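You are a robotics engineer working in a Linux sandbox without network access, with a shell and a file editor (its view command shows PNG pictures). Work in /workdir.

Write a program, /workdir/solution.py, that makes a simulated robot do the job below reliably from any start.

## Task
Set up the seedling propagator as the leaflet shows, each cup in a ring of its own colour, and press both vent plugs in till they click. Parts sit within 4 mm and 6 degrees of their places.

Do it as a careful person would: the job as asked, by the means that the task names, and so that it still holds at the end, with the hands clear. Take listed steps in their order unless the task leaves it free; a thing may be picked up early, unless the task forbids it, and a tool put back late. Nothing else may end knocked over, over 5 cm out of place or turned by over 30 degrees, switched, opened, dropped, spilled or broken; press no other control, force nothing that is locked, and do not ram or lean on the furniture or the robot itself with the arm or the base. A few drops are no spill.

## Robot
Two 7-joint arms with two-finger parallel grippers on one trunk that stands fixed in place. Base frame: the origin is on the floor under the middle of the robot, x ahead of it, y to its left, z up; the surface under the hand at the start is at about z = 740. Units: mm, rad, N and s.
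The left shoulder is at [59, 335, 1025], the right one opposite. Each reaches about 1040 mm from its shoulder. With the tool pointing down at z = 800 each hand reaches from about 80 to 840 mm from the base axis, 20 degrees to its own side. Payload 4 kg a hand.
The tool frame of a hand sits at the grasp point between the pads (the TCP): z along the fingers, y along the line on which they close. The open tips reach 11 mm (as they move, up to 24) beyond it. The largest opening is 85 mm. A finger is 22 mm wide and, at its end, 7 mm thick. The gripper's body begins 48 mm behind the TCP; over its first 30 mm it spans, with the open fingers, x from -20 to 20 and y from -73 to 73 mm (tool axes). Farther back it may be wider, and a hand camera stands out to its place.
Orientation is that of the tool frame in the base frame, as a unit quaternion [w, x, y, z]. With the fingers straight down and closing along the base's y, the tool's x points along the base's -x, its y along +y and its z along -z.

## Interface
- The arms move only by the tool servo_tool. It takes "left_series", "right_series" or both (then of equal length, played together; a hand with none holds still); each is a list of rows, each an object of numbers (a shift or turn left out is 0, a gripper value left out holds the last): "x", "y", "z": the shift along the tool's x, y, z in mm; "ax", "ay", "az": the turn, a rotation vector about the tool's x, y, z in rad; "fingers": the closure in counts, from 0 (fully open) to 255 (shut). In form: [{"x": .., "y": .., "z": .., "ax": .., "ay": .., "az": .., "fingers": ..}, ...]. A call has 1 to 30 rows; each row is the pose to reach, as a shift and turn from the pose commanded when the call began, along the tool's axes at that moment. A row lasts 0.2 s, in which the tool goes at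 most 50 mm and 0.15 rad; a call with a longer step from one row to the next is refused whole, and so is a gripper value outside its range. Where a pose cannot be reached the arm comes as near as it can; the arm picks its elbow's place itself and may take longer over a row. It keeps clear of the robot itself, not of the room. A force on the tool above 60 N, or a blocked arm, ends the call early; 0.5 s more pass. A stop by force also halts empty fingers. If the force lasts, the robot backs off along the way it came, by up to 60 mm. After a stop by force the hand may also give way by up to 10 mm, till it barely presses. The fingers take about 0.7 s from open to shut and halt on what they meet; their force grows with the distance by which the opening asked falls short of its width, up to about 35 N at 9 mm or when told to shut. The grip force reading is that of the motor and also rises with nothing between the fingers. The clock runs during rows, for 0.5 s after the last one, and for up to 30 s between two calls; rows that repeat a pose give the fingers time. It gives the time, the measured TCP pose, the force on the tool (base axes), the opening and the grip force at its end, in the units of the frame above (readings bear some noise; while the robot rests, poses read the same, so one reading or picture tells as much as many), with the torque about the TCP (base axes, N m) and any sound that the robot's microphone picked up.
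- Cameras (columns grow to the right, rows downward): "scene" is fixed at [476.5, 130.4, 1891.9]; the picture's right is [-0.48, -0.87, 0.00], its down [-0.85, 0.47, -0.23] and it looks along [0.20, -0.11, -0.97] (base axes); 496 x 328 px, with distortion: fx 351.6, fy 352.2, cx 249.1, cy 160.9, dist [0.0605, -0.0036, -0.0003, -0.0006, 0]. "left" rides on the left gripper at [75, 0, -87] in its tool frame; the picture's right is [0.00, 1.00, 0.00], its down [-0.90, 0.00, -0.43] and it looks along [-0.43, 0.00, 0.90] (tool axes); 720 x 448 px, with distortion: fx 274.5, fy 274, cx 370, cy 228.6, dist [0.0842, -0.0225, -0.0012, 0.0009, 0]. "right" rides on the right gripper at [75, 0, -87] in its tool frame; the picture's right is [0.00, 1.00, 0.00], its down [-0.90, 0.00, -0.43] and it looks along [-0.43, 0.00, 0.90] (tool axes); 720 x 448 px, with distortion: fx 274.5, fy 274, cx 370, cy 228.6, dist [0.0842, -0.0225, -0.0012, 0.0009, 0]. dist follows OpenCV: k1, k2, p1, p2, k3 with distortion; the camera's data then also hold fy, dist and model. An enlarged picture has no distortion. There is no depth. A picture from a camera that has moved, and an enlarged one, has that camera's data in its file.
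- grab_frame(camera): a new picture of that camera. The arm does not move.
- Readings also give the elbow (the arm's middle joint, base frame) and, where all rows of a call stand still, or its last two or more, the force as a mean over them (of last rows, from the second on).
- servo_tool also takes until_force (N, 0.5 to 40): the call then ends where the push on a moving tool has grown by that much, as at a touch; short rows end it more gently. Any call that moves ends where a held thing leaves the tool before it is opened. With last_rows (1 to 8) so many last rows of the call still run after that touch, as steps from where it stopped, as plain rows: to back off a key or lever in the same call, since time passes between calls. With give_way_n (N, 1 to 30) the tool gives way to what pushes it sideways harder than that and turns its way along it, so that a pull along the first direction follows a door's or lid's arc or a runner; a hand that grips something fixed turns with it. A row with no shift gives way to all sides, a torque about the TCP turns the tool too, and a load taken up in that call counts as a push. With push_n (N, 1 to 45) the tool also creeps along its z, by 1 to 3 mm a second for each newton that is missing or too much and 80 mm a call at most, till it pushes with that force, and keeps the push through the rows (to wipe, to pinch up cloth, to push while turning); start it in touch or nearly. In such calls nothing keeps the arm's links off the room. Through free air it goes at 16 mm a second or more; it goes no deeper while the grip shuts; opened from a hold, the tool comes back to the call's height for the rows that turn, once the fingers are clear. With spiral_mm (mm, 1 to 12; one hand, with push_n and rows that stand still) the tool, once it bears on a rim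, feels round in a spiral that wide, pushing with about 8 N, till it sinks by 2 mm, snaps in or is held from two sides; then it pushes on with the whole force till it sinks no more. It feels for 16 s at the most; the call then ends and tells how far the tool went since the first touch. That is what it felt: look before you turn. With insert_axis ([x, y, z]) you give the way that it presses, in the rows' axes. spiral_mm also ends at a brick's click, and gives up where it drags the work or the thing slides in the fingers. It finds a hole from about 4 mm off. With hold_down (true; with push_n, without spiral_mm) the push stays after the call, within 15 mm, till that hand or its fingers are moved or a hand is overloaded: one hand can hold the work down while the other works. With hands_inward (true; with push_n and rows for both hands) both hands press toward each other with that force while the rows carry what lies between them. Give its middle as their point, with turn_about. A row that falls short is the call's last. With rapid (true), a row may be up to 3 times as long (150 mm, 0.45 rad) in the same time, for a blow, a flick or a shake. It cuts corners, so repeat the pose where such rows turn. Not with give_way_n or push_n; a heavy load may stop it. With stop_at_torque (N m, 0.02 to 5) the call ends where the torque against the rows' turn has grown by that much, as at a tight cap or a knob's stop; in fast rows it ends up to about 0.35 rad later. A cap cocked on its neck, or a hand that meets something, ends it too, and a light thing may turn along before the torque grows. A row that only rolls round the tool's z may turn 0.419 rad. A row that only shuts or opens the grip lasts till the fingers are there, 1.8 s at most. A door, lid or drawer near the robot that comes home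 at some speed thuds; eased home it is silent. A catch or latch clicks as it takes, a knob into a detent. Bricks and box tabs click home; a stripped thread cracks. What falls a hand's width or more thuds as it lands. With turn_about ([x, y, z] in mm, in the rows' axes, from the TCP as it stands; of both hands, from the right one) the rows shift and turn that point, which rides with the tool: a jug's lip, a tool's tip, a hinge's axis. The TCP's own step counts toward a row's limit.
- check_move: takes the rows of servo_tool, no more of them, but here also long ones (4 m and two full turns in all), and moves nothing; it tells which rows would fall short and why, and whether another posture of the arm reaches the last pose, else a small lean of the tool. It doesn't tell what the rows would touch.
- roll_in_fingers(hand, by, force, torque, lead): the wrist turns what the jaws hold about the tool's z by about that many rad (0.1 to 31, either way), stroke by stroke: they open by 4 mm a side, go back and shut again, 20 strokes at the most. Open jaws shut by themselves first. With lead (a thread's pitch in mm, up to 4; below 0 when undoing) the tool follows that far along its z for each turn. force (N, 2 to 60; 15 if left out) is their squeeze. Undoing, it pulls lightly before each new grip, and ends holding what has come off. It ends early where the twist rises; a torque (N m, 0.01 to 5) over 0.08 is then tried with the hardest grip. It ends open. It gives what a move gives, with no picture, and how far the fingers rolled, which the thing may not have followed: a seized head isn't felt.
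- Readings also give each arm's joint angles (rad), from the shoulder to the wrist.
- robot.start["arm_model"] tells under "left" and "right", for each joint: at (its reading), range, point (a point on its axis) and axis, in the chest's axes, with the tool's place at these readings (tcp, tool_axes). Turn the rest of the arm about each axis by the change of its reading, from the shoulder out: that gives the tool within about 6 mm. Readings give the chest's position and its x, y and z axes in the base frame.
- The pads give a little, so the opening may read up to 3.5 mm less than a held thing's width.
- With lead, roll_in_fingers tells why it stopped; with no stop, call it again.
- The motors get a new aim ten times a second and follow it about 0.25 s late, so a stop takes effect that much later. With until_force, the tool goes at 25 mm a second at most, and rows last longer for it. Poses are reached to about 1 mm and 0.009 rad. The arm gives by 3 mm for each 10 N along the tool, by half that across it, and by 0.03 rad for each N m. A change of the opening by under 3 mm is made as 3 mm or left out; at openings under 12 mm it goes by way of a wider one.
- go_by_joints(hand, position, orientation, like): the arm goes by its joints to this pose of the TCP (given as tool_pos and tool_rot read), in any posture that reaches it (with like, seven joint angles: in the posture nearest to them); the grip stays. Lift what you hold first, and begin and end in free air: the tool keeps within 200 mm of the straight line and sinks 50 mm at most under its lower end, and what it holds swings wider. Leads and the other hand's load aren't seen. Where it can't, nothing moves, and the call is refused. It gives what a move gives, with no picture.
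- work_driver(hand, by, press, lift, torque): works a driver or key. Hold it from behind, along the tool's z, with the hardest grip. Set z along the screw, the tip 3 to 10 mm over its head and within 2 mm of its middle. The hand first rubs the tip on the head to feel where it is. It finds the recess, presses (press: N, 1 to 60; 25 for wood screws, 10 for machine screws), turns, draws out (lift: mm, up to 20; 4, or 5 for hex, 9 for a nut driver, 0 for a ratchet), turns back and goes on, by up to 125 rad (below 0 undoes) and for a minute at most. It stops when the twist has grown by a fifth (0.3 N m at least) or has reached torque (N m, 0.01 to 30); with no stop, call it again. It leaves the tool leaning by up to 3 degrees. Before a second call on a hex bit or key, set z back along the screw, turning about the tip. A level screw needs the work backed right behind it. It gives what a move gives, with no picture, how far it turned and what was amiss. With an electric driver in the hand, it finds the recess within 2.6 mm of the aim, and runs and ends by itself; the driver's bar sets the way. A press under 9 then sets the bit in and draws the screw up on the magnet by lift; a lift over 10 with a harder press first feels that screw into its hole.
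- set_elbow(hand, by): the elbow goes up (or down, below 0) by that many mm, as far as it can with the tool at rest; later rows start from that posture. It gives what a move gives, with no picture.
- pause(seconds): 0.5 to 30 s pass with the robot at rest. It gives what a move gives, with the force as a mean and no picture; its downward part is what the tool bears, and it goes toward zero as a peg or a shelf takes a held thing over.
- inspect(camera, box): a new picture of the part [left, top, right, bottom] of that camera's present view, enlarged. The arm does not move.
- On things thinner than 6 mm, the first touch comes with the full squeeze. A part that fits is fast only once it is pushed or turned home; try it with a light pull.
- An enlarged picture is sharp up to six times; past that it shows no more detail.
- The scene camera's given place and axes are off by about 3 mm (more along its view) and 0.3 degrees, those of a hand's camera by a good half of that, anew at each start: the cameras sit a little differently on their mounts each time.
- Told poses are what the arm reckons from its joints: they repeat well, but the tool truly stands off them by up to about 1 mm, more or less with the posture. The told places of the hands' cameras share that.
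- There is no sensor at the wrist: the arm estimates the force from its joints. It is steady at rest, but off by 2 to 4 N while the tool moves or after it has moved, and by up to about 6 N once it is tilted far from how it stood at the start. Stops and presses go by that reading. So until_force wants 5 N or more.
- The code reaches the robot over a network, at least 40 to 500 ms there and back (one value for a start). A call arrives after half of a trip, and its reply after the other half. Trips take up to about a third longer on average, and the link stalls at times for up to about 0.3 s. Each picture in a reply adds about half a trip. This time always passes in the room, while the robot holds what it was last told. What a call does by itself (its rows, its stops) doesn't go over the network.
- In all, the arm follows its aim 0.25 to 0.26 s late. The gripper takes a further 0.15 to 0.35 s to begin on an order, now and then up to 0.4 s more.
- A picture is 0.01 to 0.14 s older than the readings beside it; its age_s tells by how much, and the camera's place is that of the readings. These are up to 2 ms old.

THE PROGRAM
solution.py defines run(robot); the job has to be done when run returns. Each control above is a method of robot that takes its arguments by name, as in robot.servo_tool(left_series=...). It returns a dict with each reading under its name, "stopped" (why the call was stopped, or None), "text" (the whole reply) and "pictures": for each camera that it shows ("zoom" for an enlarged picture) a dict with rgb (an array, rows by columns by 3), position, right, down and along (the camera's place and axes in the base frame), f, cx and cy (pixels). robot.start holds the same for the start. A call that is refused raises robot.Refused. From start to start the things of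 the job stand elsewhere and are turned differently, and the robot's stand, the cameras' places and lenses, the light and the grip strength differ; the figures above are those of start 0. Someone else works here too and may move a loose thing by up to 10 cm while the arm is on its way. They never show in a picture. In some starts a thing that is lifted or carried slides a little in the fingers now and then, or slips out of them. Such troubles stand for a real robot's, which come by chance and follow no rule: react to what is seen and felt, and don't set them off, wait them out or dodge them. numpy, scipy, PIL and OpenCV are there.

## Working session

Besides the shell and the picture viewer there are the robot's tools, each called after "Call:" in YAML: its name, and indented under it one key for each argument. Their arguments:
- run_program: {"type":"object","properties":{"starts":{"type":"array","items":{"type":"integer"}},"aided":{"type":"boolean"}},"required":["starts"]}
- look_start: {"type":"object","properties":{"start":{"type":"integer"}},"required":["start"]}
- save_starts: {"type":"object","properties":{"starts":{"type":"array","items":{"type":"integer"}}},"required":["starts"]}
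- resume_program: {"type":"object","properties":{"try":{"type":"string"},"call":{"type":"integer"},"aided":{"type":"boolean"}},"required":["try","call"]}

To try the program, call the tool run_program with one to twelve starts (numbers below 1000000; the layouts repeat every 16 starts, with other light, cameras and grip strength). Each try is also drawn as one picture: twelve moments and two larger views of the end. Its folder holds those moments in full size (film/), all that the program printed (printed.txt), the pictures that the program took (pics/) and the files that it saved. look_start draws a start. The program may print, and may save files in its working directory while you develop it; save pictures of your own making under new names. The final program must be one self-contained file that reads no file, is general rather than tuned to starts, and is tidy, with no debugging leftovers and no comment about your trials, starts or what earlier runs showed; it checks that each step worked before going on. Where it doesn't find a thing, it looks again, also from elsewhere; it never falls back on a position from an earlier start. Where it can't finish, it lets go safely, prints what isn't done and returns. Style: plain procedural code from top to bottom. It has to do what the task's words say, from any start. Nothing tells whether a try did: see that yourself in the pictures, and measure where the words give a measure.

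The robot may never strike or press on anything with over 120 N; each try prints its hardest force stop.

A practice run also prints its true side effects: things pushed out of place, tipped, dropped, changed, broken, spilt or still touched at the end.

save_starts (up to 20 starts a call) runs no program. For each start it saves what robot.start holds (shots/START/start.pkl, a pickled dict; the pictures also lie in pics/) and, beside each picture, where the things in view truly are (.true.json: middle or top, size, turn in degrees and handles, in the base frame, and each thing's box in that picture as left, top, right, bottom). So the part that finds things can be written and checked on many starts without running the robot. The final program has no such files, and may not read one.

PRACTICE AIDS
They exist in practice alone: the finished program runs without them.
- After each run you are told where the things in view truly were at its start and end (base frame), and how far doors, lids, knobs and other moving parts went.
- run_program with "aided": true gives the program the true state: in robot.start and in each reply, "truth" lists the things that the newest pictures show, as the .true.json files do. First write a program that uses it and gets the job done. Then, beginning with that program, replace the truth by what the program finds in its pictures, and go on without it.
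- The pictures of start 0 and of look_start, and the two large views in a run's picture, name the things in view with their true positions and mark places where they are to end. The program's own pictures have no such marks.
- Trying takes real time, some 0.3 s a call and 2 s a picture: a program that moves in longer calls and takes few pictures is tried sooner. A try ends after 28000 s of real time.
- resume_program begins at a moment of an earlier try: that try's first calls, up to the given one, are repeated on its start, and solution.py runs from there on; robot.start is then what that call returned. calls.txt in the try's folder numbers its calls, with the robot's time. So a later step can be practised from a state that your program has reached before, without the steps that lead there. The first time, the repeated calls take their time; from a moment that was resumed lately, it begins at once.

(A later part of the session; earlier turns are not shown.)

Call:
run_program:
  starts: [297,202,285,291,127,257,230,239,208,231,252,262]
  aided: true

```text
start 297: the program ran to its end; ended at 599 s after 245 calls; force stops 0; side effects: none; picture: runs/032_start297/film.png
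truly, at the start (base frame, mm): deck leg middle [671.0, 174.0, 762.0], turned 106.0 degrees; deck leg middle [679.0, 300.0, 762.0], turned 83.0 degrees; deck leg middle [632.0, 215.0, 762.0], turned -4.0 degrees; deck leg middle [582.0, 97.0, 762.0], turned -132.0 degrees; cup deck middle [872.0, -285.0, 756.0], turned -102.0 degrees; red seedling cup middle [716.0, -384.0, 782.0], turned -55.0 degrees; white seedling cup middle [651.0, 87.0, 782.0], turned -62.0 degrees; yellow seedling cup middle [608.0, -384.0, 782.0], turned 7.0 degrees; yellow seedling cup middle [715.0, -263.0, 782.0], turned -38.0 degrees; white seedling cup middle [615.0, -245.0, 782.0], turned -89.0 degrees; red seedling cup middle [641.0, -50.0, 782.0], turned -178.0 degrees; clear dome middle [835.0, 325.0, 805.0], turned 75.0 degrees; vent plug middle [604.0, 12.0, 749.0], turned -16.0 degrees; vent plug middle [674.0, -166.0, 749.0], turned 166.0 degrees
truly, at the end (base frame, mm): deck leg middle [671.0, 172.0, 763.0], turned 109.0 degrees; deck leg middle [679.0, 300.0, 762.0], turned 83.0 degrees; deck leg middle [886.0, 105.0, 766.0], turned 1.0 degrees; deck leg middle [865.0, -38.0, 753.0], turned -149.0 degrees; cup deck middle [872.0, -285.0, 756.0], turned -102.0 degrees; red seedling cup middle [716.0, -384.0, 782.0], turned -55.0 degrees; white seedling cup middle [651.0, 87.0, 782.0], turned -62.0 degrees; yellow seedling cup middle [608.0, -384.0, 782.0], turned 7.0 degrees; yellow seedling cup middle [715.0, -263.0, 782.0], turned -38.0 degrees; white seedling cup middle [615.0, -245.0, 782.0], turned -89.0 degrees; red seedling cup middle [641.0, -50.0, 782.0], turned -178.0 degrees; clear dome middle [835.0, 325.0, 805.0], turned 75.0 degrees; vent plug middle [604.0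, 12.0, 749.0], turned -16.0 degrees; vent plug middle [674.0, -166.0, 749.0], turned 166.0 degrees
t143 Looking again, as the left hand did not get through: it fell short
t238 Looking again, as the left hand did not get through: it fell short
t239 Setting the part down where it is: the left hand did not get through: it fell short
t333 Looking again, as the left hand did not get through: it fell short
t363 Looking again, as the left hand did not get through: it fell short
t378 Looking again, as the left hand did not get through: it fell short
t393 Looking again, as the left hand did not get through: it fell short
t468 Looking again, as the left hand did not get through: it fell short
t541 Looking again, as the left hand did not get through: it fell short
t557 Looking again, as the left hand did not get through: it fell short
t572 Looking again, as the left hand did not get through: it fell short
t588 Looking again, as the left hand did not get through: it fell short
t599 Not done: 3 leg(s) not fitted, 1 deck(s) not fitted, 6 cup(s) not fitted, 1 dome(s) not fitted, 2 plug(s) not fitted
t599 calls 245 elbow-wall 148 lens {'l': 0.998, 'r': 0.997} cpu 143 deck leg TILT 97 at [865.0, -38.0, 753.0]

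start 202: the program ran to its end; ended at 803 s after 370 calls; force stops 0; side effects: none; picture: runs/032_start202/film.png
truly, at the start (base frame, mm): deck leg middle [647.0, 240.0, 762.0], turned 32.0 degrees; deck leg middle [548.0, 417.0, 762.0], turned 134.0 degrees; deck leg middle [641.0, 310.0, 762.0], turned -104.0 degrees; deck leg middle [588.0, 237.0, 762.0], turned -147.0 degrees; cup deck middle [732.0, -217.0, 756.0], turned -79.0 degrees; red seedling cup middle [581.0, -272.0, 782.0], turned -147.0 degrees; white seedling cup middle [543.0, 46.0, 782.0], turned 60.0 degrees; yellow seedling cup middle [820.0, -403.0, 782.0], turned -2.0 degrees; yellow seedling cup middle [627.0, -35.0, 782.0], turned -169.0 degrees; white seedling cup middle [613.0, 30.0, 782.0], turned 176.0 degrees; red seedling cup middle [568.0, -182.0, 782.0], turned -174.0 degrees; clear dome middle [841.0, 433.0, 805.0], turned -151.0 degrees; vent plug middle [626.0, 143.0, 749.0], turned 143.0 degrees; vent plug middle [543.0, -64.0, 749.0], turned 59.0 degrees
truly, at the end (base frame, mm): deck leg middle [835.0, -44.0, 766.0], turned -10.0 degrees; deck leg middle [710.0, 155.0, 766.0], turned 131.0 degrees; deck leg middle [836.0, 155.0, 766.0], turned -94.0 degrees; deck leg middle [710.0, -43.0, 766.0], turned 135.0 degrees; cup deck middle [773.0, 56.0, 794.0], turned -90.0 degrees; red seedling cup middle [581.0, -272.0, 782.0], turned -147.0 degrees; white seedling cup middle [543.0, 46.0, 782.0], turned 60.0 degrees; yellow seedling cup middle [820.0, -403.0, 782.0], turned -2.0 degrees; yellow seedling cup middle [627.0, -35.0, 782.0], turned -169.0 degrees; white seedling cup middle [615.0, 32.0, 782.0], turned 176.0 degrees; red seedling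 cup middle [568.0, -182.0, 782.0], turned -174.0 degrees; clear dome middle [841.0, 433.0, 805.0], turned -151.0 degrees; vent plug middle [626.0, 143.0, 749.0], turned 143.0 degrees; vent plug middle [543.0, -64.0, 749.0], turned 59.0 degrees
t29 Looking again, as the left hand did not get through: it fell short
t137 Looking again, as the left hand did not get through: it fell short
t138 Setting the part down where it is: the left hand did not get through: it fell short
t369 Looking again, as the left hand did not get through: it fell short
t397 Looking again, as the left hand did not get through: it fell short
t412 Looking again, as the left hand did not get through: it fell short
t428 Looking again, as the left hand did not get through: it fell short
t500 Looking again, as the left hand did not get through: it fell short
t590 Looking again, as the left hand did not get through: it fell short
t622 Looking again, as the left hand did not get through: it fell short
t638 Looking again, as the left hand did not get through: it fell short
t654 Looking again, as the left hand did not get through: it fell short
t730 Looking again, as the left hand did not get through: it fell short
t803 Not done: 6 cup(s) not fitted, 1 dome(s) not fitted, 2 plug(s) not fitted
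t803 calls 370 elbow-wall 234 lens {'l': 1.0, 'r': 0.993} cpu 149

start 285: the program ran to its end; ended at 755 s after 375 calls; force stops 0; side effects: none; picture: runs/032_start285/film.png
truly, at the start (base frame, mm): deck leg middle [581.0, -5.0, 762.0], turned -151.0 degrees; deck leg middle [659.0, 292.0, 762.0], turned 83.0 degrees; deck leg middle [651.0, 478.0, 762.0], turned -79.0 degrees; deck leg middle [742.0, 295.0, 762.0], turned 111.0 degrees; cup deck middle [881.0, -226.0, 756.0], turned -85.0 degrees; red seedling cup middle [665.0, -116.0, 782.0], turned -83.0 degrees; white seedling cup middle [627.0, 98.0, 782.0], turned -27.0 degrees; yellow seedling cup middle [722.0, -439.0, 782.0], turned -180.0 degrees; yellow seedling cup middle [661.0, -206.0, 782.0], turned 21.0 degrees; white seedling cup middle [601.0, -299.0, 782.0], turned -27.0 degrees; red seedling cup middle [718.0, -304.0, 782.0], turned -144.0 degrees; clear dome middle [1026.0, 402.0, 805.0], turned -174.0 degrees; vent plug middle [587.0, -231.0, 749.0], turned 126.0 degrees; vent plug middle [594.0, 208.0, 749.0], turned 35.0 degrees; propagator base middle [823.0, 55.0, 755.0], turned -90.0 degrees
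truly, at the end (base frame, mm): deck leg middle [760.0, -42.0, 766.0], turned 81.0 degrees; deck leg middle [760.0, 156.0, 766.0], turned -84.0 degrees; deck leg middle [886.0, 156.0, 766.0], turned 123.0 degrees; cup deck middle [823.0, 57.0, 794.0], turned -90.0 degrees; red seedling cup middle [865.0, 123.0, 791.0], turned -93.0 degrees; white seedling cup middle [866.0, 56.0, 791.0], turned -15.0 degrees; yellow seedling cup middle [865.0, -8.0, 791.0], turned -139.0 degrees; yellow seedling cup middle [781.0, 123.0, 791.0], turned 15.0 degrees; white seedling cup middle [781.0, 57.0, 791.0], turned -4.0 degrees; red seedling cup middle [781.0, -9.0, 791.0], turned -104.0 degrees; clear dome middle [681.0, 511.0, 805.0], turned -75.0 degrees; vent plug middle [587.0, -231.0, 749.0], turned 126.0 degrees; vent plug middle [594.0, 208.0, 749.0], turned 35.0 degrees
t154 Looking again, as a leg has been moved
t507 Looking again, as the dome is not between the fingers
t755 Not done: 1 dome(s) not fitted, 2 plug(s) not fitted
t755 calls 375 elbow-wall 98 lens {'l': 1.006, 'r': 0.994} cpu 134

start 291: the program ran to its end; ended at 667 s after 327 calls; force stops 0; side effects: none; picture: runs/032_start291/film.png
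truly, at the start (base frame, mm): deck leg middle [634.0, 153.0, 762.0], turned -123.0 degrees; deck leg middle [602.0, 363.0, 762.0], turned 19.0 degrees; deck leg middle [647.0, 340.0, 762.0], turned 30.0 degrees; deck leg middle [503.0, 172.0, 762.0], turned -98.0 degrees; cup deck middle [871.0, -390.0, 756.0], turned 46.0 degrees; red seedling cup middle [572.0, -3.0, 782.0], turned -105.0 degrees; white seedling cup middle [563.0, -257.0, 782.0], turned 75.0 degrees; yellow seedling cup middle [619.0, -374.0, 782.0], turned -63.0 degrees; yellow seedling cup middle [736.0, -201.0, 782.0], turned 159.0 degrees; white seedling cup middle [633.0, -82.0, 782.0], turned 90.0 degrees; red seedling cup middle [652.0, -193.0, 782.0], turned -27.0 degrees; clear dome middle [790.0, 328.0, 805.0], turned -87.0 degrees; vent plug middle [565.0, 122.0, 749.0], turned -17.0 degrees; vent plug middle [576.0, -125.0, 749.0], turned -119.0 degrees; propagator base middle [773.0, 5.0, 755.0], turned -90.0 degrees
truly, at the end (base frame, mm): deck leg middle [834.0, -94.0, 766.0], turned -154.0 degrees; deck leg middle [835.0, 105.0, 766.0], turned 31.0 degrees; deck leg middle [709.0, 104.0, 766.0], turned 42.0 degrees; deck leg middle [709.0, -94.0, 766.0], turned -57.0 degrees; cup deck middle [771.0, 5.0, 794.0], turned 90.0 degrees; red seedling cup middle [813.0, 72.0, 791.0], turned -142.0 degrees; white seedling cup middle [814.0, 6.0, 791.0], turned 69.0 degrees; yellow seedling cup middle [813.0, -61.0, 791.0], turned 11.0 degrees; yellow seedling cup middle [730.0, 72.0, 791.0], turned 136.0 degrees; white seedling cup middle [730.0, 6.0, 791.0], turned 95.0 degrees; red seedling cup middle [729.0, -60.0, 791.0], turned 12.0 degrees; clear dome middle [771.0, 4.0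, 823.0], turned -90.0 degrees; vent plug middle [772.0, 79.0, 874.0], turned -15.0 degrees; vent plug middle [771.0, -71.0, 874.0], turned -121.0 degrees
t168 Looking again, as no leg was found within reach
t667 The propagator is set up.
t667 calls 327 elbow-wall 134 lens {'l': 1.002, 'r': 1.003} cpu 96

start 127: the program ran to its end; ended at 1146 s after 500 calls; force stops 0; side effects: none; picture: runs/032_start127/film.png
truly, at the start (base frame, mm): deck leg middle [661.0, 330.0, 762.0], turned 168.0 degrees; deck leg middle [624.0, 85.0, 762.0], turned 66.0 degrees; deck leg middle [646.0, 137.0, 762.0], turned 72.0 degrees; deck leg middle [541.0, 123.0, 762.0], turned 127.0 degrees; cup deck middle [829.0, -325.0, 756.0], turned -88.0 degrees; red seedling cup middle [534.0, -345.0, 782.0], turned -56.0 degrees; white seedling cup middle [626.0, -491.0, 782.0], turned -141.0 degrees; yellow seedling cup middle [671.0, -410.0, 782.0], turned 50.0 degrees; yellow seedling cup middle [610.0, -39.0, 782.0], turned 56.0 degrees; white seedling cup middle [655.0, -245.0, 782.0], turned -103.0 degrees; red seedling cup middle [599.0, -150.0, 782.0], turned -117.0 degrees; clear dome middle [817.0, 305.0, 805.0], turned -90.0 degrees; vent plug middle [539.0, 255.0, 749.0], turned 79.0 degrees; vent plug middle [597.0, -216.0, 749.0], turned -2.0 degrees; propagator base middle [773.0, -45.0, 755.0], turned -90.0 degrees
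truly, at the end (base frame, mm): deck leg middle [704.0, 60.0, 768.0], turned 168.0 degrees; deck leg middle [814.0, -140.0, 758.0], turned 77.0 degrees; deck leg middle [830.0, 55.0, 767.0], turned 55.0 degrees; deck leg middle [718.0, -146.0, 758.0], turned 112.0 degrees; cup deck middle [762.0, -40.0, 789.0], turned -94.0 degrees; red seedling cup middle [715.0, -103.0, 786.0], turned -16.0 degrees; white seedling cup middle [804.0, -43.0, 787.0], turned -62.0 degrees; yellow seedling cup middle [798.0, -109.0, 786.0], turned 142.0 degrees; yellow seedling cup middle [724.0, 28.0, 792.0], turned 52.0 degrees; white seedling cup middle [720.0, -38.0, 788.0], turned -38.0 degrees; red seedling cup middle [809.0, 24.0, 790.0], turned 18.0 degrees; clear dome middle [766.0, -45.0, 823.0], turned -90.0 degrees; vent plug middle [766.0, 30.0, 874.0], turned 65.0 degrees; vent plug middle [765.0, -120.0, 874.0], turned 4.0 degrees
t325 Looking again, as the left hand did not get through: stopped in row 12 (left hand): the held thing left the tool; the commanded pose is now the measured one
t401 Looking again, as the left hand did not get through: stopped in row 4 (left hand): the held thing left the tool; the commanded pose is now the measured one
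t529 Looking again, as the right hand did not get through: stopped in row 8 (right hand): the held thing left the tool; the commanded pose is now the measured one
t881 Looking again, as the dome stays on the rim
t990 Looking again, as the plug is not where it was
t1146 The propagator is set up.
t1146 calls 500 elbow-wall 199 lens {'l': 1.009, 'r': 0.998} cpu 183 deck leg TILT 13 at [704.0, 60.0, 768.0] deck leg TILT 89 at [814.0, -140.0, 758.0] deck leg TILT 114 at [718.0, -146.0, 758.0] cup deck TILT 4 at [762.0, -40.0, 789.0] yellow seedling cup TILT 4 at [724.0, 28.0, 792.0] white seedling cup TILT 4 at [720.0, -38.0, 788.0] red seedling cup TILT 4 at [809.0, 24.0, 790.0]

start 257: the program ran to its end; ended at 600 s after 320 calls; force stops 0; side effects: none; picture: runs/032_start257/film.png
truly, at the start (base frame, mm): deck leg middle [621.0, 227.0, 762.0], turned -176.0 degrees; deck leg middle [640.0, 160.0, 762.0], turned -162.0 degrees; deck leg middle [622.0, 316.0, 762.0], turned -158.0 degrees; deck leg middle [546.0, 21.0, 762.0], turned 100.0 degrees; cup deck middle [879.0, -361.0, 756.0], turned 77.0 degrees; red seedling cup middle [688.0, -318.0, 782.0], turned -50.0 degrees; white seedling cup middle [586.0, -357.0, 782.0], turned -128.0 degrees; yellow seedling cup middle [568.0, -47.0, 782.0], turned 31.0 degrees; yellow seedling cup middle [581.0, -254.0, 782.0], turned 75.0 degrees; white seedling cup middle [559.0, -498.0, 782.0], turned 113.0 degrees; red seedling cup middle [678.0, -237.0, 782.0], turned 16.0 degrees; clear dome middle [798.0, 289.0, 805.0], turned -97.0 degrees; vent plug middle [598.0, 35.0, 749.0], turned 76.0 degrees; vent plug middle [589.0, -136.0, 749.0], turned 68.0 degrees; propagator base middle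 [773.0, -45.0, 755.0], turned -90.0 degrees
truly, at the end (base frame, mm): deck leg middle [834.0, 54.0, 766.0], turned -173.0 degrees; deck leg middle [709.0, 54.0, 766.0], turned -148.0 degrees; deck leg middle [710.0, -144.0, 766.0], turned 115.0 degrees; cup deck middle [772.0, -44.0, 794.0], turned 90.0 degrees; red seedling cup middle [731.0, -110.0, 791.0], turned -5.0 degrees; white seedling cup middle [815.0, -44.0, 791.0], turned -127.0 degrees; yellow seedling cup middle [730.0, 22.0, 791.0], turned 22.0 degrees; yellow seedling cup middle [815.0, -109.0, 791.0], turned 133.0 degrees; white seedling cup middle [731.0, -44.0, 791.0], turned 150.0 degrees; red seedling cup middle [813.0, 22.0, 791.0], turned 5.0 degrees; clear dome middle [771.0, -43.0, 823.0], turned -90.0 degrees; vent plug middle [771.0, 32.0, 874.0], turned 80.0 degrees; vent plug middle [772.0, -118.0, 874.0], turned 65.0 degrees
t600 The propagator is set up.
t600 calls 320 elbow-wall 132 lens {'l': 0.998, 'r': 1.011} cpu 69

start 230: the program ran to its end; ended at 839 s after 434 calls; force stops 0; side effects: none; picture: runs/032_start230/film.png
truly, at the start (base frame, mm): deck leg middle [715.0, 264.0, 762.0], turned -85.0 degrees; deck leg middle [685.0, 101.0, 762.0], turned -65.0 degrees; deck leg middle [731.0, 87.0, 762.0], turned -111.0 degrees; deck leg middle [537.0, 213.0, 762.0], turned 68.0 degrees; cup deck middle [917.0, -500.0, 756.0], turned -85.0 degrees; red seedling cup middle [717.0, -332.0, 782.0], turned 148.0 degrees; white seedling cup middle [592.0, -333.0, 782.0], turned 178.0 degrees; yellow seedling cup middle [676.0, -635.0, 782.0], turned -151.0 degrees; yellow seedling cup middle [607.0, -431.0, 782.0], turned 65.0 degrees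; white seedling cup middle [604.0, -118.0, 782.0], turned 15.0 degrees; red seedling cup middle [723.0, -440.0, 782.0], turned -106.0 degrees; clear dome middle [908.0, 230.0, 805.0], turned -178.0 degrees; vent plug middle [636.0, -51.0, 749.0], turned 117.0 degrees; vent plug middle [647.0, -213.0, 749.0], turned -108.0 degrees; propagator base middle [773.0, -145.0, 755.0], turned -90.0 degrees
truly, at the end (base frame, mm): deck leg middle [710.0, -45.0, 766.0], turned -71.0 degrees; deck leg middle [710.0, -243.0, 766.0], turned -108.0 degrees; cup deck middle [773.0, -144.0, 794.0], turned -90.0 degrees; red seedling cup middle [815.0, -77.0, 791.0], turned 136.0 degrees; white seedling cup middle [815.0, -143.0, 791.0], turned 178.0 degrees; yellow seedling cup middle [815.0, -209.0, 791.0], turned -55.0 degrees; yellow seedling cup middle [731.0, -77.0, 791.0], turned 128.0 degrees; white seedling cup middle [730.0, -144.0, 791.0], turned 9.0 degrees; red seedling cup middle [731.0, -210.0, 791.0], turned -48.0 degrees; clear dome middle [689.0, 164.0, 805.0], turned 105.0 degrees; vent plug middle [636.0, -51.0, 749.0], turned 117.0 degrees; vent plug middle [647.0, -213.0, 749.0], turned -108.0 degrees
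t370 Looking again, as the right hand did not get through: stopped in row 5 (right hand): the held thing left the tool; the commanded pose is now the measured one
t839 Not done: 1 dome(s) not fitted, 2 plug(s) not fitted
t839 calls 434 elbow-wall 161 lens {'l': 1.013, 'r': 1.0} cpu 149

start 239: the program ran to its end; ended at 668 s after 309 calls; force stops 0; side effects: none; picture: runs/032_start239/film.png
truly, at the start (base frame, mm): deck leg middle [661.0, 330.0, 762.0], turned 168.0 degrees; deck leg middle [624.0, 85.0, 762.0], turned 66.0 degrees; deck leg middle [646.0, 137.0, 762.0], turned 72.0 degrees; deck leg middle [541.0, 123.0, 762.0], turned 127.0 degrees; cup deck middle [829.0, -325.0, 756.0], turned -88.0 degrees; red seedling cup middle [534.0, -345.0, 782.0], turned -56.0 degrees; white seedling cup middle [626.0, -491.0, 782.0], turned -141.0 degrees; yellow seedling cup middle [671.0, -410.0, 782.0], turned 50.0 degrees; yellow seedling cup middle [610.0, -39.0, 782.0], turned 56.0 degrees; white seedling cup middle [655.0, -245.0, 782.0], turned -103.0 degrees; red seedling cup middle [599.0, -150.0, 782.0], turned -117.0 degrees; clear dome middle [817.0, 305.0, 805.0], turned -90.0 degrees; vent plug middle [539.0, 255.0, 749.0], turned 79.0 degrees; vent plug middle [597.0, -216.0, 749.0], turned -2.0 degrees; propagator base middle [773.0, -45.0, 755.0], turned -90.0 degrees
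truly, at the end (base frame, mm): deck leg middle [706.0, 53.0, 766.0], turned 171.0 degrees; deck leg middle [707.0, -145.0, 766.0], turned 34.0 degrees; deck leg middle [833.0, 54.0, 766.0], turned 57.0 degrees; deck leg middle [833.0, -144.0, 766.0], turned 79.0 degrees; cup deck middle [770.0, -45.0, 794.0], turned -89.0 degrees; red seedling cup middle [728.0, -112.0, 791.0], turned -79.0 degrees; white seedling cup middle [729.0, -46.0, 791.0], turned 28.0 degrees; yellow seedling cup middle [812.0, -110.0, 791.0], turned -128.0 degrees; yellow seedling cup middle [728.0, 20.0, 791.0], turned 173.0 degrees; white seedling cup middle [812.0, -45.0, 791.0], turned -39.0 degrees; red seedling cup middle [811.0, 22.0, 791.0], turned -20.0 degrees; clear dome middle [769.0, -46.0, 823.0], turned -91.0 degrees; vent plug middle [770.0, 29.0, 874.0], turned 64.0 degrees; vent plug middle [769.0, -121.0, 874.0], turned 3.0 degrees
t667 The propagator is set up.
t667 calls 309 elbow-wall 185 lens {'l': 0.995, 'r': 0.991} cpu 71

start 208: the program ran to its end; ended at 648 s after 315 calls; force stops 0; side effects: none; picture: runs/032_start208/film.png
truly, at the start (base frame, mm): deck leg middle [535.0, -5.0, 762.0], turned -88.0 degrees; deck leg middle [555.0, 201.0, 762.0], turned -133.0 degrees; deck leg middle [564.0, 299.0, 762.0], turned -104.0 degrees; deck leg middle [572.0, 421.0, 762.0], turned -180.0 degrees; cup deck middle [803.0, -324.0, 756.0], turned -87.0 degrees; red seedling cup middle [597.0, -274.0, 782.0], turned -106.0 degrees; white seedling cup middle [605.0, -71.0, 782.0], turned -7.0 degrees; yellow seedling cup middle [654.0, -455.0, 782.0], turned -37.0 degrees; yellow seedling cup middle [616.0, 3.0, 782.0], turned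 62.0 degrees; white seedling cup middle [608.0, -201.0, 782.0], turned 110.0 degrees; red seedling cup middle [647.0, -350.0, 782.0], turned 90.0 degrees; clear dome middle [763.0, 273.0, 805.0], turned -96.0 degrees; vent plug middle [541.0, -169.0, 749.0], turned 12.0 degrees; vent plug middle [570.0, 104.0, 749.0], turned 96.0 degrees; propagator base middle [773.0, -45.0, 755.0], turned -90.0 degrees
truly, at the end (base frame, mm): deck leg middle [709.0, -144.0, 766.0], turned -127.0 degrees; deck leg middle [835.0, -144.0, 766.0], turned 142.0 degrees; deck leg middle [835.0, 54.0, 766.0], turned -106.0 degrees; deck leg middle [709.0, 54.0, 766.0], turned -180.0 degrees; cup deck middle [772.0, -45.0, 794.0], turned -90.0 degrees; red seedling cup middle [815.0, 21.0, 791.0], turned -130.0 degrees; white seedling cup middle [732.0, -45.0, 791.0], turned -8.0 degrees; yellow seedling cup middle [814.0, -111.0, 791.0], turned 38.0 degrees; yellow seedling cup middle [730.0, 22.0, 791.0], turned 48.0 degrees; white seedling cup middle [815.0, -45.0, 791.0], turned 147.0 degrees; red seedling cup middle [729.0, -111.0, 791.0], turned 139.0 degrees; clear dome middle [771.0, -45.0, 823.0], turned -90.0 degrees; vent plug middle [772.0, -120.0, 874.0], turned 11.0 degrees; vent plug middle [771.0, 30.0, 874.0], turned 97.0 degrees
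t647 The propagator is set up.
t647 calls 315 elbow-wall 165 lens {'l': 1.0, 'r': 1.005} cpu 68

start 231: the program ran to its end; ended at 896 s after 448 calls; force stops 0; side effects: none; picture: runs/032_start231/film.png
truly, at the start (base frame, mm): deck leg middle [655.0, 290.0, 762.0], turned 28.0 degrees; deck leg middle [592.0, -39.0, 762.0], turned -129.0 degrees; deck leg middle [677.0, -2.0, 762.0], turned -81.0 degrees; deck leg middle [569.0, 153.0, 762.0], turned -140.0 degrees; cup deck middle [908.0, -483.0, 756.0], turned -163.0 degrees; red seedling cup middle [634.0, -153.0, 782.0], turned 150.0 degrees; white seedling cup middle [669.0, -251.0, 782.0], turned 43.0 degrees; yellow seedling cup middle [597.0, -476.0, 782.0], turned 117.0 degrees; yellow seedling cup middle [767.0, -292.0, 782.0], turned -1.0 degrees; white seedling cup middle [621.0, -353.0, 782.0], turned -61.0 degrees; red seedling cup middle [701.0, -388.0, 782.0], turned -132.0 degrees; clear dome middle [867.0, 274.0, 805.0], turned 15.0 degrees; vent plug middle [706.0, 74.0, 749.0], turned 66.0 degrees; vent plug middle [699.0, 122.0, 749.0], turned -1.0 degrees
truly, at the end (base frame, mm): deck leg middle [761.0, 4.0, 766.0], turned 38.0 degrees; deck leg middle [760.0, -194.0, 766.0], turned -155.0 degrees; deck leg middle [886.0, -194.0, 766.0], turned -118.0 degrees; deck leg middle [886.0, 4.0, 766.0], turned -139.0 degrees; cup deck middle [824.0, -95.0, 794.0], turned -90.0 degrees; red seedling cup middle [865.0, -29.0, 791.0], turned 156.0 degrees; white seedling cup middle [783.0, -95.0, 791.0], turned 30.0 degrees; yellow seedling cup middle [867.0, -160.0, 791.0], turned 172.0 degrees; yellow seedling cup middle [782.0, -29.0, 791.0], turned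 -23.0 degrees; white seedling cup middle [866.0, -94.0, 791.0], turned -52.0 degrees; red seedling cup middle [783.0, -162.0, 791.0], turned -85.0 degrees; clear dome middle [822.0, -95.0, 823.0], turned -91.0 degrees; vent plug middle [822.0, -170.0, 874.0], turned 87.0 degrees; vent plug middle [823.0, -20.0, 874.0], turned 12.0 degrees
t439 Looking again, as the right hand did not get through: stopped in row 3 (right hand): the held thing left the tool; the commanded pose is now the measured one
t712 Looking again, as the dome was not gripped
t896 The propagator is set up.
t896 calls 448 elbow-wall 133 lens {'l': 1.003, 'r': 0.998} cpu 137

start 252: the program ran to its end; ended at 745 s after 333 calls; force stops 0; side effects: none; picture: runs/032_start252/film.png
truly, at the start (base frame, mm): deck leg middle [531.0, -295.0, 762.0], turned 166.0 degrees; deck leg middle [547.0, 242.0, 762.0], turned 11.0 degrees; deck leg middle [599.0, 127.0, 762.0], turned 166.0 degrees; deck leg middle [624.0, 308.0, 762.0], turned 117.0 degrees; cup deck middle [813.0, -420.0, 756.0], turned -90.0 degrees; red seedling cup middle [615.0, -364.0, 782.0], turned -13.0 degrees; white seedling cup middle [544.0, -585.0, 782.0], turned -84.0 degrees; yellow seedling cup middle [677.0, -562.0, 782.0], turned -57.0 degrees; yellow seedling cup middle [627.0, -469.0, 782.0], turned 6.0 degrees; white seedling cup middle [627.0, -279.0, 782.0], turned -143.0 degrees; red seedling cup middle [533.0, -367.0, 782.0], turned 147.0 degrees; clear dome middle [805.0, 226.0, 805.0], turned -95.0 degrees; vent plug middle [563.0, -208.0, 749.0], turned 114.0 degrees; vent plug middle [610.0, 31.0, 749.0], turned 82.0 degrees
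truly, at the end (base frame, mm): deck leg middle [835.0, -43.0, 766.0], turned 14.0 degrees; deck leg middle [709.0, -241.0, 766.0], turned 125.0 degrees; deck leg middle [709.0, -43.0, 766.0], turned 131.0 degrees; cup deck middle [773.0, -141.0, 794.0], turned -90.0 degrees; red seedling cup middle [815.0, -74.0, 791.0], turned -24.0 degrees; white seedling cup middle [814.0, -140.0, 791.0], turned -56.0 degrees; yellow seedling cup middle [815.0, -207.0, 791.0], turned 30.0 degrees; yellow seedling cup middle [731.0, -74.0, 791.0], turned -22.0 degrees; white seedling cup middle [731.0, -141.0, 791.0], turned -124.0 degrees; red seedling cup middle [731.0, -207.0, 791.0], turned -160.0 degrees; clear dome middle [774.0, -144.0, 823.0], turned -90.0 degrees; vent plug middle [773.0, -219.0, 874.0], turned 99.0 degrees; vent plug middle [774.0, -69.0, 874.0], turned 77.0 degrees
t648 Looking again, as the plug is not between the fingers
t744 The propagator is set up.
t744 calls 333 elbow-wall 166 lens {'l': 1.003, 'r': 0.993} cpu 80

start 262: the program ran to its end; ended at 962 s after 400 calls; force stops 0; side effects: none; picture: runs/032_start262/film.png
truly, at the start (base frame, mm): deck leg middle [715.0, 264.0, 762.0], turned -85.0 degrees; deck leg middle [685.0, 101.0, 762.0], turned -65.0 degrees; deck leg middle [731.0, 87.0, 762.0], turned -111.0 degrees; deck leg middle [537.0, 213.0, 762.0], turned 68.0 degrees; cup deck middle [917.0, -500.0, 756.0], turned -85.0 degrees; red seedling cup middle [717.0, -332.0, 782.0], turned 148.0 degrees; white seedling cup middle [592.0, -333.0, 782.0], turned 178.0 degrees; yellow seedling cup middle [676.0, -635.0, 782.0], turned -151.0 degrees; yellow seedling cup middle [607.0, -431.0, 782.0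], turned 65.0 degrees; white seedling cup middle [604.0, -118.0, 782.0], turned 15.0 degrees; red seedling cup middle [723.0, -440.0, 782.0], turned -106.0 degrees; clear dome middle [908.0, 230.0, 805.0], turned -178.0 degrees; vent plug middle [636.0, -51.0, 749.0], turned 117.0 degrees; vent plug middle [647.0, -213.0, 749.0], turned -108.0 degrees; propagator base middle [773.0, -145.0, 755.0], turned -90.0 degrees
truly, at the end (base frame, mm): deck leg middle [709.0, -48.0, 766.0], turned -67.0 degrees; deck leg middle [709.0, -246.0, 766.0], turned -103.0 degrees; deck leg middle [835.0, -48.0, 766.0], turned 72.0 degrees; cup deck middle [772.0, -146.0, 794.0], turned -90.0 degrees; red seedling cup middle [813.0, -80.0, 791.0], turned 136.0 degrees; white seedling cup middle [815.0, -146.0, 791.0], turned -178.0 degrees; yellow seedling cup middle [730.0, -80.0, 791.0], turned 35.0 degrees; clear dome middle [660.0, 221.0, 805.0], turned 120.0 degrees; vent plug middle [636.0, -51.0, 749.0], turned 117.0 degrees; vent plug middle [647.0, -213.0, 749.0], turned -108.0 degrees
t272 Looking again, as the right hand did not get through: stopped in row 3 (right hand): the held thing left the tool; the commanded pose is now the measured one
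t962 Not done: 1 dome(s) not fitted, 2 plug(s) not fitted
t962 calls 400 elbow-wall 150 lens {'l': 1.005, 'r': 1.008} cpu 134
```

```bash
cd /workdir; grep -n -B4 "PRINT Looking" runs/032_start297/log.txt | cut -c1-210 | head -48; echo; grep -n -B4 "PRINT Looking" runs/032_start202/log.txt | cut -c1-210 | head -30
```

```text
161-    fit base 0.70 [822.    5.7 -90.1  -2.4] err [-1.   0.7 -0.1 -2.4] tilt 0
162-    fit base 0.71 [820.1   7.8 -90.2   1. ] err [-2.9  2.8 -0.2  1. ] tilt 0
163-    fit socket 0.55 [884.5 -93.1 -90.2   0. ] err [-1.   0.9  0.   0. ] tilt 0
164-  #65 143 lower/move l [862.7, -66.1, 831.6] F[3.5, 0.9, -0.4] w14.8 el[480, 352, 1030] q[3.1, -1.6, 1.7, 0.9, 1.6, 0.5, -0.1]  [('left hand out of reach, approached as far as the arm can', 'row 2 (row 2: j
165:PRINT Looking again, as the left hand did not get through: it fell short
--
213-    fit base 0.70 [821.    7.1 -90.1  -1. ] err [-2.   2.1 -0.1 -1. ] tilt 0
214-    fit base 0.71 [820.4   7.9 -90.2   0.2] err [-2.6  2.9 -0.2  0.2] tilt 0
215-    fit socket 0.63 [884.  -91.4 -90.2   0. ] err [-1.5  2.6  0.   0. ] tilt 0
216-  #104 238 lower/move l [862.5, -66.4, 833.9] F[2.9, -0.3, -1.2] w14.8 el[480, 353, 1023] q[3.1, -1.6, 1.6, 0.9, 1.7, 0.6, -0.1]  [('left hand out of reach, approached as far as the arm can', 'row 2 (row 2:
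217:PRINT Looking again, as the left hand did not get through: it fell short
--
257-  #138 329 pick/fingers l [854.7, -27.5, 769.4] F[3.7, 0.2, 0.7] w14.8 el[477, 354, 1077] q[3.0, -1.5, 2.4, 0.9, 2.6, -0.3, -1.5]  
258-  #139 330 pick/move l [854.6, -28.7, 793.8] F[4.4, 0.4, -1.8] w14.8 el[474, 350, 1099] q[3.1, -1.4, 2.4, 1.0, 2.6, -0.3, -1.5]  
259-SLID deck leg 332.7 tool frame [-0.2 -0.2  0.1] world [-0.   0.2 -0.2] tilt 81 at [883.0, 144.0, 917.0]
260-  #140 333 put_down/travel/move l [875.1, 149.3, 937.5] F[4.3, 1.6, -0.9] w14.8 el[406, 340, 1264] q[3.1, -1.0, 2.8, 1.0, 3.1, -0.5, -2.6]  [('left hand out of reach, approached as far as the arm can', 'row
261:PRINT Looking again, as the left hand did not get through: it fell short
--
273-  #150 pic 29 survey
274-  #151 360 survey/travel/move l [703.5, 283.1, 1049.9] F[2.5, 1.7, -2.1] w85.2 el[219, 380, 1411] q[2.7, -0.4, 2.5, 1.8, 1.0, 0.4, -0.9]  
275-  #152 pic 30 survey
276-  #153 363 survey/travel/move l [547.5, 30.7, 1024.6] F[2.2, 1.0, -1.6] w85.2 el[352, 342, 1326] q[3.1, -0.8, 1.7, 1.7, 1.4, 1.4, -1.6]  [('left hand out of reach, approached as far as the arm can', 'row 11
277:PRINT Looking again, as the left hand did not get through: it fell short
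--
281-  #157 pic 31 survey
282-  #158 375 survey/travel/move l [754.9, 267.1, 1049.0] F[2.2, 2.8, -2.6] w85.2 el[266, 387, 1387] q[2.8, -0.5, 2.5, 1.6, 1.0, 0.5, -0.9]  
283-  #159 pic 32 survey
284-  #160 378 survey/travel/move l [611.5, 34.6, 1025.8] F[3.2, 1.2, -1.7] w85.2 el[402, 345, 1270] q[3.1, -1.0, 1.6, 1.5, 1.5, 1.5, -1.4]  [('left hand out of reach, approached as far as the arm can', 'row 10
285:PRINT Looking again, as the left hand did not get through: it fell short
--
289-  #164 pic 33 survey
290-  #165 390 survey/travel/move l [786.1, 309.4, 1049.1] F[3.6, 0.9, -0.8] w85.2 el[281, 398, 1375] q[2.8, -0.6, 2.5, 1.5, 0.9, 0.4, -0.7]  
291-  #166 pic 34 survey
292-  #167 393 survey/travel/move l [613.8, 36.0, 1021.5] F[1.9, 0.3, -0.3] w85.2 el[396, 345, 1277] q[3.1, -0.9, 1.6, 1.5, 1.5, 1.5, -1.4]  [('left hand out of reach, approached as far as the arm can', 'row 12
293:PRINT Looking again, as the left hand did not get through: it fell short
--
318-  #190 462 examine/examine/travel/move l [837.9, -7.3, 880.0] F[3.9, 0.5, -1.9] w85.2 el[467, 373, 1123] q[3.0, -1.3, 1.8, 1.0, 1.3, 0.7, -0.0]  
319-  #191 pic 41 examine/examine/look
320-    EXAMINED True fallen leg None [862.5 -37.5 132.    4. ] 0.54
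321-  #192 468 pick/move l [852.6, -25.8, 872.8] F[2.9, -0.1, -0.5] w30.4 el[477, 352, 1076] q[3.1, -1.5, 1.6, 0.8, 1.4, 0.8, 0.1]  [('left hand out of reach, approached as far as the arm can', 'row 1 (row 1: j
322:PRINT Looking again, as the left hand did not get through: it fell short
--
349-  #217 535 examine/examine/travel/move l [839.3, -6.9, 880.9] F[3.8, 0.5, -0.7] w85.2 el[470, 377, 1104] q[3.0, -1.4, 1.7, 1.0, 1.4, 0.7, -0.1]  
350-  #218 pic 48 examine/examine/look
351-    EXAMINED True fallen leg None [862.5 -35.  126.    4. ] 0.62
352-  #219 541 pick/move l [852.2, -22.5, 873.7] F[3.0, 0.8, -1.1] w30.4 el[478, 352, 1071] q[3.1, -1.5, 1.6, 0.8, 1.3, 0.9, 0.3]  [('left hand out of reach, approached as far as the arm can', 'row 2 (row 2: jo
353:PRINT Looking again, as the left hand did not get through: it fell short
--

10-  #10 pic 0 survey
11-  #11 26 survey/travel/move l [739.8, 309.1, 1050.8] F[-1.4, 0.6, -1.3] w85.2 el[242, 389, 1400] q[2.7, -0.5, 2.6, 1.6, 0.9, 0.4, -0.7]  
12-  #12 pic 1 survey
13-  #13 29 survey/travel/move l [569.9, 31.8, 1021.2] F[-0.5, -0.7, -1.1] w85.2 el[379, 343, 1300] q[3.1, -0.9, 1.6, 1.6, 1.4, 1.5, -1.5]  [('left hand out of reach, approached as far as the arm can', 'row 12 
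14:PRINT Looking again, as the left hand did not get through: it fell short
--
160-    fit base 0.71 [774.   55.1 -90.   -2.2] err [ 1.   0.1 -0.  -2.2] tilt 0
161-    fit socket 0.66 [837.  -43.8 -90.    0. ] err [1.5 0.2 0.  0. ] tilt 0
162-  #62 137 lower/move l [820.8, -28.3, 835.9] F[-0.6, 0.8, -1.6] w14.8 el[477, 351, 1065] q[3.1, -1.5, 1.6, 1.0, 1.6, 0.9, -0.1]  [('left hand out of reach, approached as far as the arm can', 'row 2 (row 2: 
163-  #63 137 lower/feel_down/feel_down/move l [822.4, -28.1, 833.2] F[-1.1, 0.4, -1.4] w14.8 el[479, 352, 1057] q[3.1, -1.5, 1.6, 1.0, 1.6, 0.9, -0.1]  [('left hand out of reach, approached as far as the arm c
164:PRINT Looking again, as the left hand did not get through: it fell short
--
362-    fit cup 0.53 [759.4  64.6  17.7 102.7] err [ 0.4  0.6  0.  -0.3] tilt 0
363-    fit deck 0.62 [773.1  56.5 -90.   37. ] err [ 0.1  0.5 -0.  -1. ] tilt 0
364-    fit deck 0.62 [773.1  56.5 -90.   37. ] err [ 0.1  0.5 -0.  -1. ] tilt 0
365-  #187 369 lower/move l [782.3, 61.5, 902.8] F[-0.8, 0.8, -1.8] w44.8 el[462, 349, 1144] q[3.1, -1.3, 1.6, 1.1, 1.7, 1.3, -0.9]  [('left hand out of reach, approached as far as the arm can', 'row 2 (row 2: 
366:PRINT Looking again, as the left hand did not get through: it fell short
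--
377-  #197 pic 41 survey
378-  #198 393 survey/travel/move l [704.0, 283.3, 1049.2] F[0.2, 1.0, -1.7] w84.8 el[219, 377, 1411] q[2.8, -0.4, 2.5, 1.8, 1.0, 0.4, -0.9]  
379-  #199 pic 42 survey
380-  #200 397 survey/travel/move l [545.9, 29.4, 1023.2] F[-0.2, -1.0, -0.6] w84.8 el[365, 341, 1315] q[3.1, -0.8, 1.6, 1.7, 1.4, 1.4, -1.6]  [('left hand out of reach, approached as far as the arm can', 'row 
381:PRINT Looking again, as the left hand did not get through: it fell short
--
385-  #204 pic 43 survey
386-  #205 409 survey/travel/move l [754.3, 266.8, 1048.8] F[-1.0, 0.1, -1.1] w84.8 el[265, 383, 1388] q[2.8, -0.5, 2.5, 1.6, 1.0, 0.5, -0.9]  
387-  #206 pic 44 survey
388-  #207 412 survey/travel/move l [609.0, 33.1, 1025.4] F[-0.1, 0.5, -1.3] w84.8 el[394, 345, 1281] q[3.1, -0.9, 1.6, 1.5, 1.5, 1.5, -1.4]  [('left hand out of reach, approached as far as the arm can', 'row 1
389:PRINT Looking again, as the left hand did not get through: it fell short
--
```

```bash
cd /workdir; for s in 230 262 285; do echo == $s; grep -E "^PLAN.* dome|EXAMINED.*dome|PRINT|FELT4.*dome" runs/032_start$s/log.txt | cut -c1-170 | head -16; done
```

```text
== 230
PRINT Looking again, as the right hand did not get through: stopped in row 5 (right hand): the held thing left the tool; the commanded pose is now the measured one
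PLAN dome [ 910.  230. -177.    0.] -> [720.  195.  -60.1   0. ] effort 3.1 left [ 3. 40.] [-60.1  40. ] 12 3.1s
    EXAMINED True dome None [ 908.8  230.3 -177.8    0. ] 0.98
    FELT4 short 1.1 miss [ 0.2 -0.1] dome true off [-53. 340.] yaw 30 z 0 tilt 0
PLAN dome [ 720.6  195.1 -239.9    0.1] -> [690.  195.  -60.1   0. ] effort 3.3 right [30.1 40. ] [29.9 40. ] 60 3.2s
    EXAMINED True dome None [ 722.1  195.3 -240.6    0.1] 0.98
    FELT4 short 1.2 miss [ 0.1 -0. ] dome true off [-85. 340.] yaw 31 z 0 tilt 0
PLAN dome [ 690.3  195.3 -239.7    0.3] -> [690.  195.  -60.1   0. ] effort 2.8 right [30.3 35. ] [29.9 35. ] 60 3.1s
    EXAMINED True dome None [ 690.   195.7 -239.7    0.3] 0.98
    FELT4 short 1.8 miss [ 0.6 -0.4] dome true off [-84. 340.] yaw 31 z 0 tilt 0
PLAN dome [ 691.6  195.  -239.8    0.8] -> [660.  195.  -60.1   0. ] effort 4.2 left [-59.8  35. ] [-60.1  35. ] 12 3.1s
    EXAMINED True dome None [ 688.6  196.4 -239.2    0.8] 0.98
    FELT4 short 1.7 miss [0.9 0.3] dome true off [-112.  340.] yaw 30 z 0 tilt 0
PLAN dome [ 661.2  195.5 -240.2    0.7] -> [660.  195.  -45.1   0. ] effort 2.6 right [29.8 35. ] [44.9 35. ] 60 3.0s
    EXAMINED True dome None [ 662.3  194.8 -240.6    0.7] 0.98
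    FELT4 short 4.6 miss [0.1 0.8] dome true off [-115.  340.] yaw 45 z 0 tilt 0
== 262
PRINT Looking again, as the right hand did not get through: stopped in row 3 (right hand): the held thing left the tool; the commanded pose is now the measured one
PLAN dome [ 907.5  230.  -177.     0. ] -> [690.  160.  -75.6   0. ] effort 3.6 left [ 3. 40.] [-75.6  40. ] 12 3.1s
    EXAMINED True dome None [ 909.2  229.5 -178.     0. ] 0.93
    FELT4 short 0.9 miss [0.3 0.1] dome true off [-82. 307.] yaw 14 z 0 tilt 0
PLAN dome [ 690.6  159.3 -255.6    0. ] -> [660.  160.  -60.6   0. ] effort 3.0 right [14.4 35. ] [29.4 35. ] 60 3.0s
    EXAMINED True dome None [ 690.7  161.5 -256.1    0. ] 0.93
    FELT4 short 1.7 miss [0.4 0.4] dome true off [-112.  306.] yaw 30 z 0 tilt 0
PLAN dome [ 660.6  160.7 -240.5    0.7] -> [660.  160.  -60.6   0. ] effort 2.5 right [29.5 35. ] [29.4 35. ] 60 3.2s
    EXAMINED True dome None [ 660.3  161.  -240.7    0.7] 0.93
    FELT4 short 1.6 miss [-0.4  0.4] dome true off [-113.  307.] yaw 30 z 0 tilt 0
PLAN dome [ 659.8  160.6 -240.9    0.7] -> [690.  190.  -60.6   0. ] effort 4.1 left [-60.9  35. ] [-60.6  35. ] 12 3.5s
    EXAMINED True dome None [ 658.4  158.9 -240.6    0.7] 0.93
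    FELT4 short 3.9 miss [ 1.3 -0.1] dome true off [-82. 336.] yaw 30 z 0 tilt 0
PLAN dome [ 691.5  190.2 -240.6    2.9] -> [690.  190.  -60.6   0. ] effort 2.8 right [29.4 35. ] [29.4 35. ] 60 3.1s
    EXAMINED True dome None [ 689.8  190.7 -240.8    2.9] 0.93
    FELT4 short 3.7 miss [0.4 0.3] dome true off [-82. 337.] yaw 30 z 0 tilt 0
== 285
PRINT Looking again, as a leg has been moved
PLAN dome [1025.  405. -174.    0.] -> [680.  387.5 -90.    0. ] effort 8.2 left [ 6. 60.] [90. 60.] 12 2.5s
    EXAMINED True dome None [1026.9  404.1 -173.5    0. ] 0.95
PRINT Looking again, as the dome is not between the fingers
PLAN dome [1025.  405. -174.    0.] -> [680.  392.5 -90.    0. ] effort 10.1 left [ 6. 60.] [90. 60.] 12 2.8s
    EXAMINED True dome None [1026.7  404.3 -173.5    0. ] 0.92
    FELT4 short 2.0 miss [0.4 0.2] dome true off [-142.  333.] yaw 0 z 0 tilt 0
PLAN dome [680.5 392.3 -90.3   1. ] -> [710.  512.5 -75.    0. ] effort 0.3 left [-0.3 35. ] [15. 35.] 60 2.5s
    EXAMINED True dome None [681.1 392.5 -90.2   1. ] 0.92
PLAN dome [709.7 512.5 -74.6   1.1] -> [710.  512.5 -75.    0. ] effort 0.0 left [15.4 35. ] [15. 35.] 60 1.8s
    EXAMINED True dome None [708.7 513.5 -74.8   1.1] 0.92
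PLAN dome [710.4 512.9 -75.    1.1] -> [740.  512.5 -75.    0. ] effort 2.0 left [15. 35.] [15. 35.] 60 1.9s
    EXAMINED True dome None [709.3 513.8 -75.2   1.1] 0.92
PLAN dome [739.8 513.2 -74.9   1.1] -> [740.  512.5 -75.    0. ] effort 0.0 left [15.1 35. ] [15. 35.] 60 2.0s
    EXAMINED True dome None [739.5 513.7 -75.2   1.1] 0.92
PLAN dome [740.8 511.7 -75.2   1.5] -> [770.  512.5 -75.    0. ] effort 2.1 left [14.8 35. ] [15. 35.] 60 1.8s
```

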